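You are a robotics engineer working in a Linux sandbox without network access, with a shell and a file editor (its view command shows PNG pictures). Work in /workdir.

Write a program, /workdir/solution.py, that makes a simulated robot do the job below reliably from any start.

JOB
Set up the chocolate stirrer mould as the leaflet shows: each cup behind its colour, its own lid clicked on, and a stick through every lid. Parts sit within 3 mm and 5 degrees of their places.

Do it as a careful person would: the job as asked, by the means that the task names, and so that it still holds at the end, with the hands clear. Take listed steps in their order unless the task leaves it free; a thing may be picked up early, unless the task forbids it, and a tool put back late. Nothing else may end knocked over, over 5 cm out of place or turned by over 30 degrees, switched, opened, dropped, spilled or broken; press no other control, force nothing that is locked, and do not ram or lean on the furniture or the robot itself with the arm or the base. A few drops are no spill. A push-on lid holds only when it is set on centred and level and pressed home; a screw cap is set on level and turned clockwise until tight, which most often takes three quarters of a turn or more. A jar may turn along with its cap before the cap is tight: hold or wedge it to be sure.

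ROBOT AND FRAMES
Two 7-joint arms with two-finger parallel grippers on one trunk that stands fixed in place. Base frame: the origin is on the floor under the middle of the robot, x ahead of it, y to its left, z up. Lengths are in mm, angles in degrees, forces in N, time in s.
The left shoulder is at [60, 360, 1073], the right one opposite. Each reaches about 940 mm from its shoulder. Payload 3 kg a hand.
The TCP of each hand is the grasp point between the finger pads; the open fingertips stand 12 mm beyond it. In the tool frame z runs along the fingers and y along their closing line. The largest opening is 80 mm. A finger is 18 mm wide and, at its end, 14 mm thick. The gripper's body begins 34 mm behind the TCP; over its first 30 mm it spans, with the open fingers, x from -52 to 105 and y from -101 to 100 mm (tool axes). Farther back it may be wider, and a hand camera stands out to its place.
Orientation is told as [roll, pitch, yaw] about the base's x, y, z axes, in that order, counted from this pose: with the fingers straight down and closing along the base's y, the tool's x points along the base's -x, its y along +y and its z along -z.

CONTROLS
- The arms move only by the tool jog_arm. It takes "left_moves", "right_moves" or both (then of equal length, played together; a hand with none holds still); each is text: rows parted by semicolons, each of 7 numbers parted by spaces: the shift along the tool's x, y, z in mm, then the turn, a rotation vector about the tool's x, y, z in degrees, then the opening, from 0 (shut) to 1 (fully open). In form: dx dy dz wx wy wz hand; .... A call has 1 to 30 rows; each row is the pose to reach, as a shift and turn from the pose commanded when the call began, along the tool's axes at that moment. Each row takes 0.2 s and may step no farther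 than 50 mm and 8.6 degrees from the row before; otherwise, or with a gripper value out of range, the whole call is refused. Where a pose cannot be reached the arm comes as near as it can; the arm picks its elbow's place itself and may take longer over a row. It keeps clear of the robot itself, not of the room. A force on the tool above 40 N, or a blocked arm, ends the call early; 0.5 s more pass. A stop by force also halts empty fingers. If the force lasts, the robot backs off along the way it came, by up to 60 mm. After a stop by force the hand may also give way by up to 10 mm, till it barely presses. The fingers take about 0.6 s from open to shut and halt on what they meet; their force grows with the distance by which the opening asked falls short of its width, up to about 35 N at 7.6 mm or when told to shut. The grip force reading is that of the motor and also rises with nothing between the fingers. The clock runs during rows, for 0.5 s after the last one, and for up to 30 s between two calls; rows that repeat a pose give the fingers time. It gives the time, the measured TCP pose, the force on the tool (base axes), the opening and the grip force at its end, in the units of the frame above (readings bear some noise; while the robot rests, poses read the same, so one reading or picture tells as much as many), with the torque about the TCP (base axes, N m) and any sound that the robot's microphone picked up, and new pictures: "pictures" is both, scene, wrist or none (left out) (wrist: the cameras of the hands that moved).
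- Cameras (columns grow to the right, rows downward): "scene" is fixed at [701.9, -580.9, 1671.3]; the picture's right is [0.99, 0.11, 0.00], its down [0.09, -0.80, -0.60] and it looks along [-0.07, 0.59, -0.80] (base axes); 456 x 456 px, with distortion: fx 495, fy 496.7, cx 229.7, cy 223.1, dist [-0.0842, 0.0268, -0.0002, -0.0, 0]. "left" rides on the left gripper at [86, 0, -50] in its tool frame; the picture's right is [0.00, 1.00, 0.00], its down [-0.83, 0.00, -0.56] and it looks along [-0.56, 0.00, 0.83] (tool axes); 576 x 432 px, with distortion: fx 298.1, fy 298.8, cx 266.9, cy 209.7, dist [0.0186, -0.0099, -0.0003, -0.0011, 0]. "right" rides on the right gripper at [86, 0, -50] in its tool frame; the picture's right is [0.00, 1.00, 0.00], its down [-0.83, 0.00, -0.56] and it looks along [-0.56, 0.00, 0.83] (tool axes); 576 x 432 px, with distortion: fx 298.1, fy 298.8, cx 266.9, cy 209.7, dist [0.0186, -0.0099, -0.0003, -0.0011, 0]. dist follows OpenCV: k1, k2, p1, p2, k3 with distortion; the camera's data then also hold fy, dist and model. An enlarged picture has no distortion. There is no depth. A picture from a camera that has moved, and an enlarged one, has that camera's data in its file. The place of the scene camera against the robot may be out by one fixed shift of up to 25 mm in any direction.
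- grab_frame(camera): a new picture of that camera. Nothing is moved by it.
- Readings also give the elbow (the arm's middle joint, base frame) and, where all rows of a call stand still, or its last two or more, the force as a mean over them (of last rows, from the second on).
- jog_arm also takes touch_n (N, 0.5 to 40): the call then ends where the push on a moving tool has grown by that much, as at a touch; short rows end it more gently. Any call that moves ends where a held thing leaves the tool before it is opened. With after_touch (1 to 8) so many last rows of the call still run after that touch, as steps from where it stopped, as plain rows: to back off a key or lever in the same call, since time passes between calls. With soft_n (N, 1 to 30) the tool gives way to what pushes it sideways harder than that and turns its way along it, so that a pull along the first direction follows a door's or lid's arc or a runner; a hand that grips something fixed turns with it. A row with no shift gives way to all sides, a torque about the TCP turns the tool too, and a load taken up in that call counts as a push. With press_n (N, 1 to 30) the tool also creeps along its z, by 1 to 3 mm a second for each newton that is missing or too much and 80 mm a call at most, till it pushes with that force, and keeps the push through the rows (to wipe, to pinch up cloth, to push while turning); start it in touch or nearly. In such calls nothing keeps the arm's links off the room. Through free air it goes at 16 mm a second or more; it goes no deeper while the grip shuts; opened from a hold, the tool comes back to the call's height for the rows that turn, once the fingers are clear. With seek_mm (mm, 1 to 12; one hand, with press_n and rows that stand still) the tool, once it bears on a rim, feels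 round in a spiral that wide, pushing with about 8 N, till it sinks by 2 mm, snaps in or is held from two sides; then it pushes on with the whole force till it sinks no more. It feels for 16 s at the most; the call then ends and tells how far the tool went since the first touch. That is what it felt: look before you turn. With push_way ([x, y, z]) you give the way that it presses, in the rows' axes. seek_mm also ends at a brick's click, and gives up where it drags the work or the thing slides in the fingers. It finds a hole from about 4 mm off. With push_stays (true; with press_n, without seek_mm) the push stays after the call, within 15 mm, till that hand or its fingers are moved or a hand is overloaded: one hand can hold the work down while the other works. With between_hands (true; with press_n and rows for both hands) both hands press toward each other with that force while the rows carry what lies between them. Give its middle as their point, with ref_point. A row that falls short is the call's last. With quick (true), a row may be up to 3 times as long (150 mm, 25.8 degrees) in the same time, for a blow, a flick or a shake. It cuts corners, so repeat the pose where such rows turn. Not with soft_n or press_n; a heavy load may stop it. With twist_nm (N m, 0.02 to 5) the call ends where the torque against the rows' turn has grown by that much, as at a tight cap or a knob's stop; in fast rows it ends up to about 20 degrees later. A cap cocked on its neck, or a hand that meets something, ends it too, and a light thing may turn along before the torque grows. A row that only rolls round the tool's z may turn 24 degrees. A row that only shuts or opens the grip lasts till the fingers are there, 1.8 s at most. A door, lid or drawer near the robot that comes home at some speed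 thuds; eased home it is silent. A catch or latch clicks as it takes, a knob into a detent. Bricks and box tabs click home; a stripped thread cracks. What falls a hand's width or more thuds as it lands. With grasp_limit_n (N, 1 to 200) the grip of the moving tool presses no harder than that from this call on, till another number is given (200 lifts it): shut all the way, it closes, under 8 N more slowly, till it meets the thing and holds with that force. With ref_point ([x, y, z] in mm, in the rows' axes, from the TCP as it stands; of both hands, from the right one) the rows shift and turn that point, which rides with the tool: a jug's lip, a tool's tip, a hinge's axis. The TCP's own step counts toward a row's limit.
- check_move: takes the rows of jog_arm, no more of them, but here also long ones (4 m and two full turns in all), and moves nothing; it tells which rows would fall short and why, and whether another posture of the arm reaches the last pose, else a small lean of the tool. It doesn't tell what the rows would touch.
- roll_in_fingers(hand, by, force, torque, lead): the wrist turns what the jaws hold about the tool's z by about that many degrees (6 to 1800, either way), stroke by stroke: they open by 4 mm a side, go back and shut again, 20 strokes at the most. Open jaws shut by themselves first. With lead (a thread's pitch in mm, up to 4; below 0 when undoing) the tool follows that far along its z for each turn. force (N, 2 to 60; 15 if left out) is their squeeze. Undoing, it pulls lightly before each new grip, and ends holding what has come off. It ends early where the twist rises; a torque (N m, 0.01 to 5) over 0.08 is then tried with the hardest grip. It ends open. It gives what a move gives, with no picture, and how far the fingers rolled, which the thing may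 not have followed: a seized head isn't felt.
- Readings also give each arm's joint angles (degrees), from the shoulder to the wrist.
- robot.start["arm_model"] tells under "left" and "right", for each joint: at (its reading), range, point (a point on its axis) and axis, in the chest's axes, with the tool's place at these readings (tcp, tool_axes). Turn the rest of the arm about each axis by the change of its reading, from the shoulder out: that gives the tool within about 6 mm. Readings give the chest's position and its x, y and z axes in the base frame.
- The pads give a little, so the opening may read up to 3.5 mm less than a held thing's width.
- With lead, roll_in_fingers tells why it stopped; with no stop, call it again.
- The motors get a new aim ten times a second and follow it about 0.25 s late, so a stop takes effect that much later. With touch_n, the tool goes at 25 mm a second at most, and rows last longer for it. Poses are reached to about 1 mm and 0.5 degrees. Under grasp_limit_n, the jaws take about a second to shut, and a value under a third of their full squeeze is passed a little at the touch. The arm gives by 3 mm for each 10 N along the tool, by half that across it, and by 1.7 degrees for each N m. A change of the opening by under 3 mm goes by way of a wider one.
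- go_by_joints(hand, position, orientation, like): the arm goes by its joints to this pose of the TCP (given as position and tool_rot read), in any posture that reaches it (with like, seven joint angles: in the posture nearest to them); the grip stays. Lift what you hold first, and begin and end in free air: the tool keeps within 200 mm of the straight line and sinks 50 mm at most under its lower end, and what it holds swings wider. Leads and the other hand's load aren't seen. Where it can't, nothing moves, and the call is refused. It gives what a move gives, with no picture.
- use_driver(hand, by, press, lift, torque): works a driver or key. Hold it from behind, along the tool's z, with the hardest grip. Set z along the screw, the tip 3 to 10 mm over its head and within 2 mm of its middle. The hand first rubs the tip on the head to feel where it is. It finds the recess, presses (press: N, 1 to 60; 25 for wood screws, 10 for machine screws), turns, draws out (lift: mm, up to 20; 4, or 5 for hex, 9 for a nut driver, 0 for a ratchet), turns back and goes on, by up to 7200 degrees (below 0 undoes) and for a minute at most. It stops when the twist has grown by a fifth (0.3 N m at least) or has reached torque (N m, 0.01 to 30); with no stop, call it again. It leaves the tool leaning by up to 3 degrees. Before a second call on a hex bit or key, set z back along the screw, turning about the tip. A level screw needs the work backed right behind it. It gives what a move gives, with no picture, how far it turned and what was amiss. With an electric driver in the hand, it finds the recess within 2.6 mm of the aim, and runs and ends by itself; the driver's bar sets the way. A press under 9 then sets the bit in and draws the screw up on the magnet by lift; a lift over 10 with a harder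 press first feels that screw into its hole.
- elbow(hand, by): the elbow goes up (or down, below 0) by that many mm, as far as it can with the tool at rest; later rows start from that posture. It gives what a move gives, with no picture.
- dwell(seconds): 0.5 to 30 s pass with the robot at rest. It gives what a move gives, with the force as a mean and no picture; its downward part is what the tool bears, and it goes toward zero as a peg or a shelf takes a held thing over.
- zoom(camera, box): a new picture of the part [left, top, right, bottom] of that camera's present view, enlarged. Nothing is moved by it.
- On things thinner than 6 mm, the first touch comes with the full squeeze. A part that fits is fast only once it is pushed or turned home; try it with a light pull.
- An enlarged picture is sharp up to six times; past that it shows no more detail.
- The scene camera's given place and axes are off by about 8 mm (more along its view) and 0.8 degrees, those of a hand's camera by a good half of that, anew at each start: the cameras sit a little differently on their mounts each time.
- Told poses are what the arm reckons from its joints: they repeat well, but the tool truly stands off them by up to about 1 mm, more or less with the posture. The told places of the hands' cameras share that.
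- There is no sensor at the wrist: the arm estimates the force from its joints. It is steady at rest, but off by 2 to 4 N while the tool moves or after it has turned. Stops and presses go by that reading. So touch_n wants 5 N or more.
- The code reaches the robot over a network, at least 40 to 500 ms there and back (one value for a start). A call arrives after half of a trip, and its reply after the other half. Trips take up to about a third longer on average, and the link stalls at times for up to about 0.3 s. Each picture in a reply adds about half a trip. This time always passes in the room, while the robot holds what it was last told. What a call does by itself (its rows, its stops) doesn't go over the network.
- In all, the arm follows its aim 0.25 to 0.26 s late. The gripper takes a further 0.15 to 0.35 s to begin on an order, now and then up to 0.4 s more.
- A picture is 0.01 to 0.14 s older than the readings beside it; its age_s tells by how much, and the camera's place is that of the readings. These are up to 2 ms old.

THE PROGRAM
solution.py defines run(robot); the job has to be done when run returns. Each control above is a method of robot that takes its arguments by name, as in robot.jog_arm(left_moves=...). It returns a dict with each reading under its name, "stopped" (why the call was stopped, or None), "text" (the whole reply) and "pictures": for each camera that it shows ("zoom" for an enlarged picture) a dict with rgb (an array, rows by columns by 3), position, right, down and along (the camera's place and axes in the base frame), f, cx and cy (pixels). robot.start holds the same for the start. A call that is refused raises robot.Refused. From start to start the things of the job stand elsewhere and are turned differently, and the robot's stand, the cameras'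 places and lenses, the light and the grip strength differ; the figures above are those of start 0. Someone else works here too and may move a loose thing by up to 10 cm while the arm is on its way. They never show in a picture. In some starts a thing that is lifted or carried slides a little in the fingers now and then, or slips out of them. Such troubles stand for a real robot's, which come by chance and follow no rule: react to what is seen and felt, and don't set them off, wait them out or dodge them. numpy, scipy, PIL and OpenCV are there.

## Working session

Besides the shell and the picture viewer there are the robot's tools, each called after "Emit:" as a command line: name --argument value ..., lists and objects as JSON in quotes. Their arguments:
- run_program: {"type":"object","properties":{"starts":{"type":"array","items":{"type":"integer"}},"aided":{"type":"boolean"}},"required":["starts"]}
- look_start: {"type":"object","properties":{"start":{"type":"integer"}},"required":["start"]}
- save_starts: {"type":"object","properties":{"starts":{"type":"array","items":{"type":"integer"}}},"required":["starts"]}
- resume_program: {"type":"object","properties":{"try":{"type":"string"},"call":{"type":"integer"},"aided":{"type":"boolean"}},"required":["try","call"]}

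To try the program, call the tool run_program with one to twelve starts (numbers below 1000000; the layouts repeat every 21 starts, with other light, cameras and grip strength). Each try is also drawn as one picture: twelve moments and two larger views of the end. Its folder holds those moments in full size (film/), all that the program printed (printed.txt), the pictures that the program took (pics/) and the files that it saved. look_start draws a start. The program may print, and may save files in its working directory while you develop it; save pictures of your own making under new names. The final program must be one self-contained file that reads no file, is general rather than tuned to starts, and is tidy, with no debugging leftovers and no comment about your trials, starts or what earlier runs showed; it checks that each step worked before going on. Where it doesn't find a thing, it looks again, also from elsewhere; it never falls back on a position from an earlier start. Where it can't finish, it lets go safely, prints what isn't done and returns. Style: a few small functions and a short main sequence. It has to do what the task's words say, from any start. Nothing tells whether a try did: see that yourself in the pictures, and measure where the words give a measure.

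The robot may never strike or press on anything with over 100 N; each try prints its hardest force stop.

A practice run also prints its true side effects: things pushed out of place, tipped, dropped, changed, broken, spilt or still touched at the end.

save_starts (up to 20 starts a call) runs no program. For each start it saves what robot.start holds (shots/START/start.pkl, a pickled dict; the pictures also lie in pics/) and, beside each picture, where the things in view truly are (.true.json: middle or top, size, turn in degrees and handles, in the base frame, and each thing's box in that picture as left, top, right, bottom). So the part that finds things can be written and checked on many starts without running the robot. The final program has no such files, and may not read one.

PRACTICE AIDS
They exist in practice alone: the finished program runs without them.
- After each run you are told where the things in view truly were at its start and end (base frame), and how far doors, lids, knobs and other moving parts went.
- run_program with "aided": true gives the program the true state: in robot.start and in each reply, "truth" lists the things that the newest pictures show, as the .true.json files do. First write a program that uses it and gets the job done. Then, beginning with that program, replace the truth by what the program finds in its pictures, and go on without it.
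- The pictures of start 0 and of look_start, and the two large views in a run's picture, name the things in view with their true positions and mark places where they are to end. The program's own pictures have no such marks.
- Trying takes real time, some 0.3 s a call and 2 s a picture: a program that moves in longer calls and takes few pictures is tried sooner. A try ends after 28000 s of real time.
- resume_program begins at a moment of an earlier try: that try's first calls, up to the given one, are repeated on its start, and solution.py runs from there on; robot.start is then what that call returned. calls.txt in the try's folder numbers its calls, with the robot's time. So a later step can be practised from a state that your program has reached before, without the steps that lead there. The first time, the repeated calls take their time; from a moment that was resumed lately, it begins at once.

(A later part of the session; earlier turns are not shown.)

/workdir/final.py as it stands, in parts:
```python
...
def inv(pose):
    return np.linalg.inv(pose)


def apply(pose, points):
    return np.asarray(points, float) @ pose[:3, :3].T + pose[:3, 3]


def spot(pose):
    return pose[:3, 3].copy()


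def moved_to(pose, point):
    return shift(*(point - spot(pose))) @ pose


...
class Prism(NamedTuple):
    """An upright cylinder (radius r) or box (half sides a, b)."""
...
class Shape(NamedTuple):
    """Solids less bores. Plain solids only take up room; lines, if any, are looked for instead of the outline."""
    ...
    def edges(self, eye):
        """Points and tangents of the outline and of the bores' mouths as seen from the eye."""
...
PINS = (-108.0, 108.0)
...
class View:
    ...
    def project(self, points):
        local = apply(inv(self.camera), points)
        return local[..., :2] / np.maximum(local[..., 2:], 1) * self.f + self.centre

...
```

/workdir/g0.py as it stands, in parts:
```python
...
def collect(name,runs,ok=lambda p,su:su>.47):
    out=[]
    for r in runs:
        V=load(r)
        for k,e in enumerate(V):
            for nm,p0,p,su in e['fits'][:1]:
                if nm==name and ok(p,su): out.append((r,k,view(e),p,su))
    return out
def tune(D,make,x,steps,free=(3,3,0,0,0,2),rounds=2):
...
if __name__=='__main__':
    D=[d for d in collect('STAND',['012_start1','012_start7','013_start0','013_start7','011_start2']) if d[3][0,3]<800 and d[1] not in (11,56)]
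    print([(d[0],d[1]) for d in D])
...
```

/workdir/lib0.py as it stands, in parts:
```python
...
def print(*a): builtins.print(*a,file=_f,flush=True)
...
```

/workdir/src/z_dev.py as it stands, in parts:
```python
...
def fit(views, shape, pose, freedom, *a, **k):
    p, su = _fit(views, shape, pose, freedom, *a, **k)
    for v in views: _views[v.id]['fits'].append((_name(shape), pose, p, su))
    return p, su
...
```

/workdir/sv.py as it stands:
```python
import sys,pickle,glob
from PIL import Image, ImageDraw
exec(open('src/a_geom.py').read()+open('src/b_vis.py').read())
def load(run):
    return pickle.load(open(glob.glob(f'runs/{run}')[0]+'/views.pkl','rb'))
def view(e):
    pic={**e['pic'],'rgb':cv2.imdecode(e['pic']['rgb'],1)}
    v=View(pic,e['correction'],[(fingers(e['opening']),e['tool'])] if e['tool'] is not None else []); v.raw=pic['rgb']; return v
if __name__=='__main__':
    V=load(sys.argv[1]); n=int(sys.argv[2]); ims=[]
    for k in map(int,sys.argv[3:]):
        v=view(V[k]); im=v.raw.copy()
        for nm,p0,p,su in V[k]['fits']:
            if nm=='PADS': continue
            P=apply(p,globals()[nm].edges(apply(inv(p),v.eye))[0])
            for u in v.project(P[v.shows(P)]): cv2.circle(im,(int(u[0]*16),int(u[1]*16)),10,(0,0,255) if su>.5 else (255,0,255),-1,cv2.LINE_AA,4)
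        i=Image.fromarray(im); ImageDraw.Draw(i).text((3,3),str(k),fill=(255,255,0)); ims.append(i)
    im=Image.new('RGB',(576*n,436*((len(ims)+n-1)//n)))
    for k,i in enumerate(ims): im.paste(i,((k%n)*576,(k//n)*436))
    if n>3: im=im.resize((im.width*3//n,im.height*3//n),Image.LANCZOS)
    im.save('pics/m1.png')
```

View /workdir/pics/m1.png

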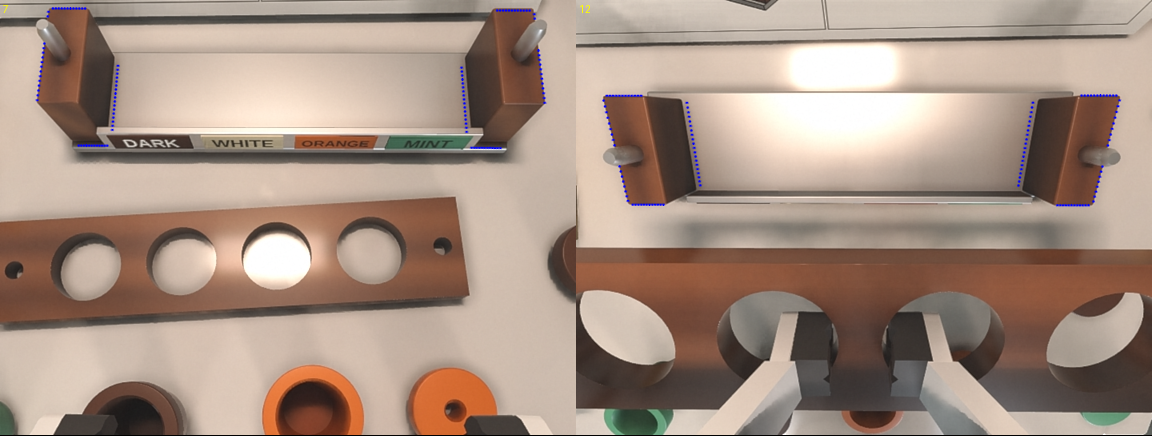

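```bash
cd /workdir && cat > g1.py <<'EOF'
from g0 import *
D=[d for d in collect('STAND',['012_start1','012_start7','013_start0','013_start7','011_start2']) if d[3][0,3]<800 and d[1] not in (11,56)]
def mk(z0,z1,a,b): return Shape(tuple(Prism(z0,z1,a=a,b=b,x=x) for x in PINS),(),tuple(Prism(40, 57, 4, x=x) for x in PINS)+ (Prism(0, z0-.1, a=118, b=30), Prism(0, 19, a=97, b=1.5, y=-27)))
tune(D,mk,(6,39.5,9.85,25.85),(.4,.4,.2,.2))
S=mk(6,39.7,9.9,25.9); S=S._replace(solids=S.solids+(Prism(0,6,a=118,b=30),Prism(6,19,a=97,b=1.5,y=-27)),plain=S.plain[:2])
ims=[]
for r,k,v,p,su in [D[i] for i in (2,3,9,6)]:
    q,s=fit([v],mk(6,39.7,9.9,25.9),p,(3,3,2,0,0,2)); print(spot(q),s)
    im=cv2.resize(v.raw,None,fx=3,fy=3,interpolation=cv2.INTER_CUBIC)
    P=apply(q,S.edges(apply(inv(q),v.eye))[0]); U=v.project(P)*3+1
    for u in U: cv2.circle(im,(int(u[0]*16),int(u[1]*16)),20,(0,0,255),-1,cv2.LINE_AA,4)
    ims.append(im[max(int(U[:,1].min())-20,0):int(U[:,1].max())+20])
Image.fromarray(np.vstack(ims[:2]+ims[3:])).save('pics/m1.png')
EOF
time python3 g1.py
```

```text
[ 6.   39.5   9.85 25.85] [0.49 0.67 0.49 0.67 0.62 0.6  0.49 0.59 0.67 0.67 0.7  0.59 0.54 0.52 0.51] 0.34750907358348415
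[ 6.   39.5   9.25 25.45] [0.77 0.6  0.6  0.5  0.95 0.85 0.57 0.81 0.88 0.72 0.83 0.49 0.66 0.81 0.68] 0.2834911830249623
[ 6.6  40.3   9.25 25.35] [0.87 0.88 0.86 0.84 0.79 0.77 0.82 0.81 0.8  0.77 0.93 0.52 0.52 0.61 0.79] 0.2392668738041004
[753.99  -5.21 848.14] 0.47368421052631576
[753.38  -5.68 848.49] 0.6721311475409836
[752.3   -7.73 848.97] 0.6111111111111112
[763.95 -34.74 848.61] 0.48695652173913045
real	0m7.770s
user	0m7.783s
sys	0m0.169s
```

View /workdir/pics/m1.png

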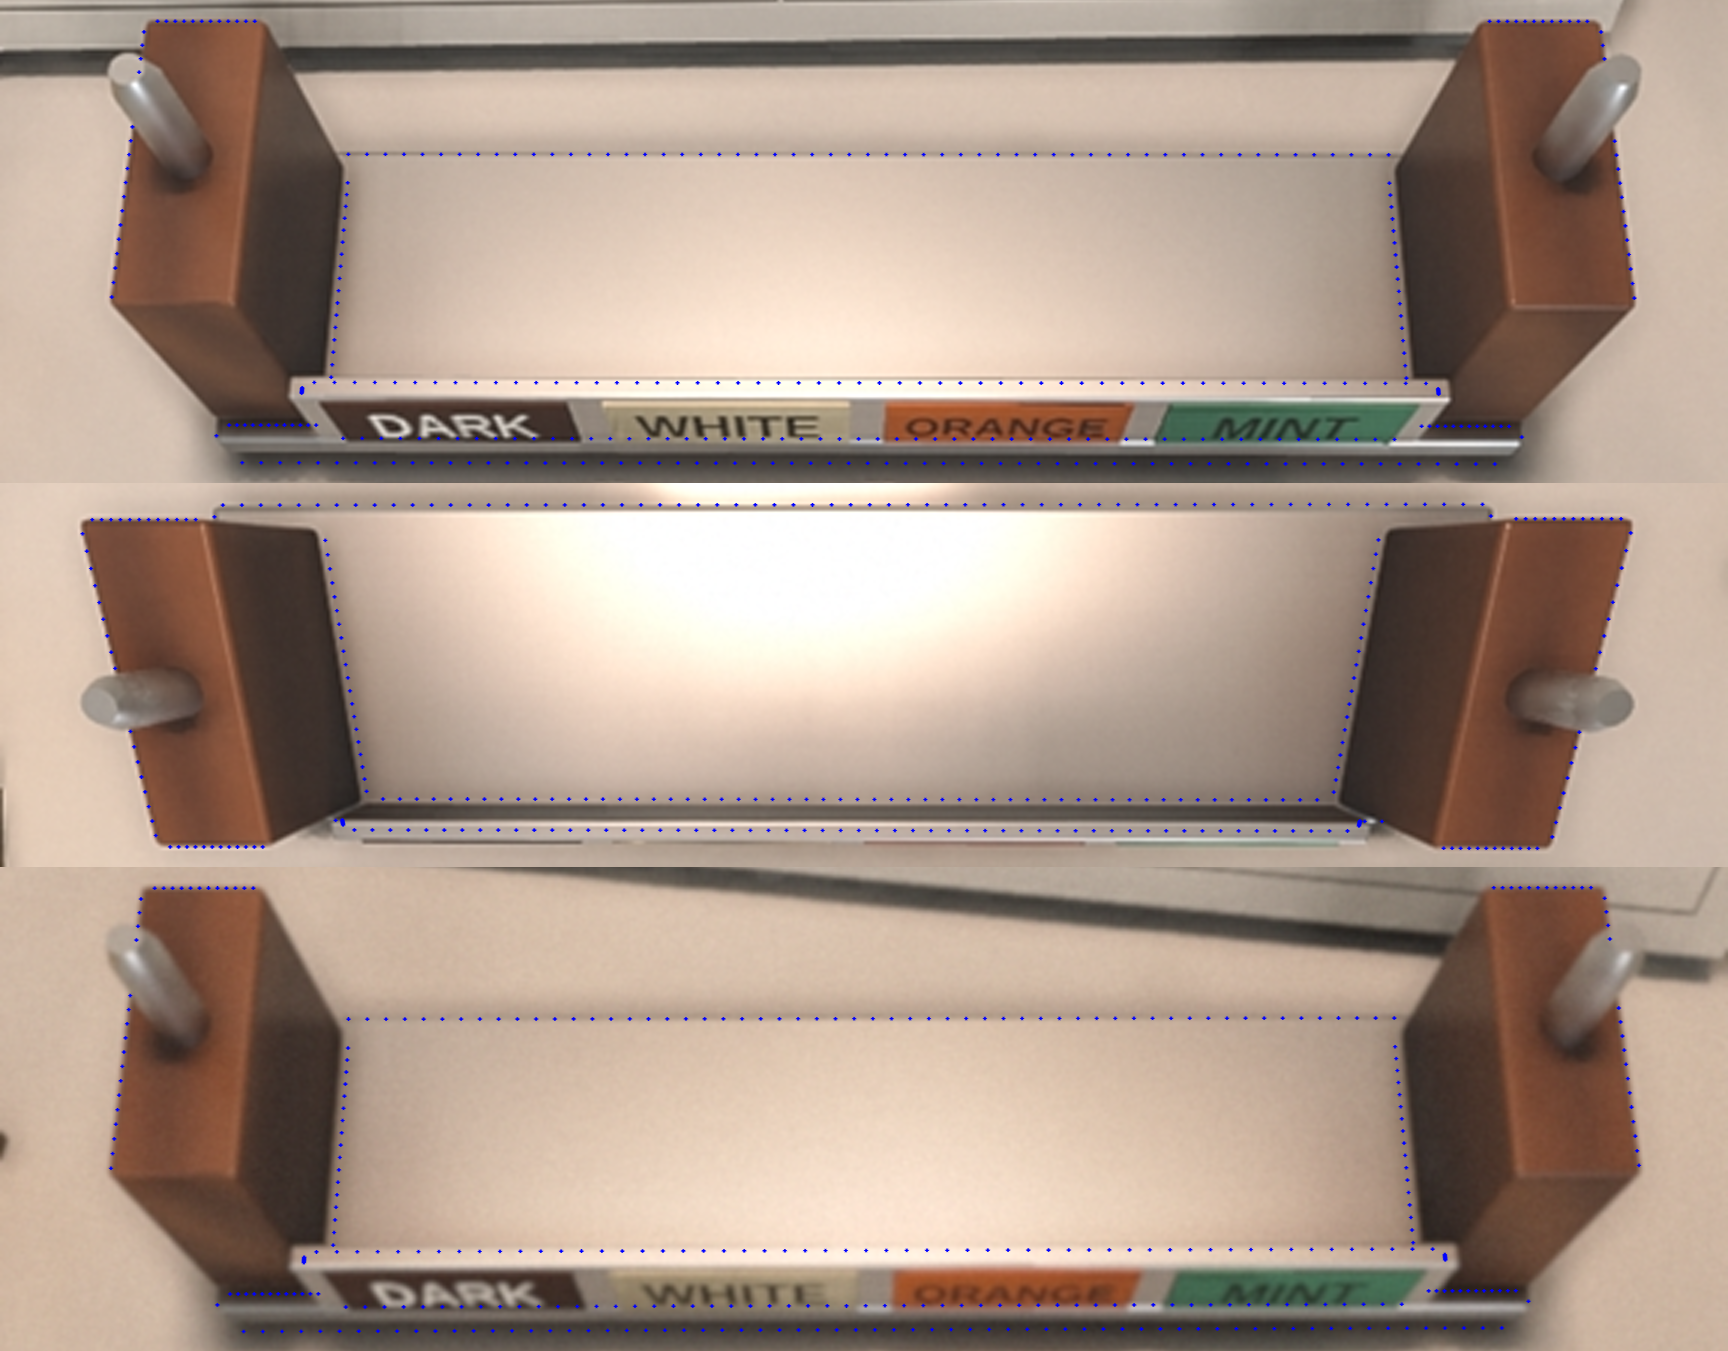

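```bash
cd /workdir && cat > g1.py <<'EOF'
from g0 import *
D=[d for d in collect('STAND',['012_start1','012_start7','013_start0','013_start7','011_start2']) if d[3][0,3]<800 and d[1] not in (11,56)]
D=[(r,k,v,moved_to(p,v.eye+(spot(p)-v.eye)*(849.5-v.eye[2])/(p[2,3]-v.eye[2])),su) for r,k,v,p,su in D]
def mk(z0,z1,xi,xo,b): return Shape(tuple(Prism(z0,z1,a=(xo-xi)/2,b=b,x=s*(xo+xi)/2) for s in (-1,1)),(),tuple(Prism(40, 57, 4, x=x) for x in PINS)+ (Prism(0, z0-.1, a=118, b=30), Prism(0, 20, a=98, b=1.5, y=-27.5)))
for z0 in (3,4,5,6):
    tune(D,mk,(z0,39.5,100-(z0-3)*.35,117.7,25.8),(0,.4,.2,.2,.2),free=(3,3,.5,0,0,2))
EOF
time python3 g1.py | cut -c1-170
```

```text
[  3.   39.5 100.  117.7  25.8] [0.76 0.99 0.63 0.67 0.66 0.48 0.68 0.66 0.66 0.63 0.52 0.63 0.76 0.6  0.47] 0.29809335229742584
[  3.   38.3 100.  117.7  25.6] [0.84 1.   0.75 1.   0.76 0.64 0.76 0.76 0.74 0.62 0.77 0.76 0.71 0.82 0.88] 0.22366651387589423
[  3.   38.5 100.  117.7  25.7] [0.93 1.   0.77 1.   0.68 0.62 0.76 0.72 0.7  0.54 0.8  0.78 0.74 0.82 0.85] 0.2176603020857417
[  4.    39.5   99.65 117.7   25.8 ] [0.88 1.   0.77 1.   0.66 0.58 0.61 0.66 0.66 0.63 0.53 0.77 0.83 0.77 0.63] 0.2688611678814204
[  4.    38.7   99.65 117.7   25.6 ] [0.79 1.   0.77 1.   0.77 0.64 0.75 0.78 0.77 0.64 0.82 0.76 1.   0.83 0.89] 0.20081883743257975
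[  4.    38.7   99.65 117.7   25.6 ] [0.79 1.   0.77 1.   0.77 0.64 0.75 0.78 0.77 0.64 0.82 0.76 1.   0.83 0.89] 0.20081883743257975
[  5.   39.5  99.3 117.7  25.8] [0.85 1.   0.77 1.   0.69 0.73 0.77 0.68 0.7  0.67 0.67 0.84 1.   0.81 0.82] 0.23350341564002083
[  5.   39.1  99.3 117.7  25.6] [0.79 1.   0.73 1.   0.78 0.83 0.77 0.8  0.78 0.72 0.86 0.77 1.   0.77 0.89] 0.19185072648977558
[  5.   38.9  99.2 117.7  25.6] [0.79 1.   0.73 1.   0.78 0.83 0.77 0.8  0.8  0.76 0.91 0.78 1.   0.77 0.89] 0.18693156100137048
[  6.    39.5   98.95 117.7   25.8 ] [0.79 1.   0.78 1.   0.76 0.77 0.78 0.78 0.77 0.76 0.86 0.77 1.   0.77 0.83] 0.19102745692137776
[  6.    39.1   98.75 117.7   25.6 ] [0.9  1.   0.86 1.   0.96 0.84 0.81 0.98 0.97 0.82 0.93 0.89 1.   0.83 0.9 ] 0.15454697600023476
[  6.    38.7   98.65 117.7   25.6 ] [0.96 1.   0.94 1.   0.96 0.98 0.88 0.98 0.97 0.85 0.93 0.94 1.   0.89 0.9 ] 0.1286708299286196
real	0m16.933s
user	0m16.919s
sys	0m0.151s
```

```bash
cd /workdir && sed -i 's/for z0 in (3,4,5,6)/for z0 in (7,8,9)/' g1.py && python3 g1.py | cut -c1-170
```

```text
[  7.   39.5  98.6 117.7  25.8] [0.9  1.   0.87 1.   0.91 0.92 0.83 0.9  0.93 0.86 0.88 0.88 1.   0.82 0.85] 0.1434246445722242
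[  7.   39.5  98.6 117.7  25.6] [0.96 1.   0.96 1.   0.96 0.96 0.89 0.98 0.98 0.82 0.94 0.95 1.   0.89 0.9 ] 0.12367534396745805
[  7.   39.5  98.6 117.7  25.6] [0.96 1.   0.96 1.   0.96 0.96 0.89 0.98 0.98 0.82 0.94 0.95 1.   0.89 0.9 ] 0.12367534396745805
[  8.    39.5   98.25 117.7   25.8 ] [0.95 1.   0.95 1.   0.94 0.96 0.9  0.93 0.97 0.87 0.95 0.94 1.   0.91 0.86] 0.1276332116393307
[  8.    39.5   98.05 117.7   25.8 ] [0.94 1.   0.95 1.   0.94 0.96 0.9  0.93 0.93 0.87 0.92 0.95 1.   0.91 0.86] 0.1254464192346872
[  8.    39.3   98.05 117.7   25.8 ] [0.94 1.   0.96 1.   0.93 0.95 0.91 0.94 0.97 0.88 0.96 0.95 1.   0.92 0.86] 0.1226405719832225
[  9.   39.5  97.9 117.7  25.8] [0.9  1.   0.88 1.   0.97 0.96 0.88 0.96 0.96 0.87 0.83 0.86 1.   0.93 0.86] 0.17190536966360262
[  9.   40.3  98.1 117.7  25.8] [0.95 1.   0.94 1.   0.93 0.94 0.9  0.92 0.92 0.97 0.93 0.95 1.   0.92 0.86] 0.11990783442443129
[  9.   40.3  98.1 117.7  25.8] [0.95 1.   0.94 1.   0.93 0.94 0.9  0.92 0.92 0.97 0.93 0.95 1.   0.92 0.86] 0.11990783442443129
```

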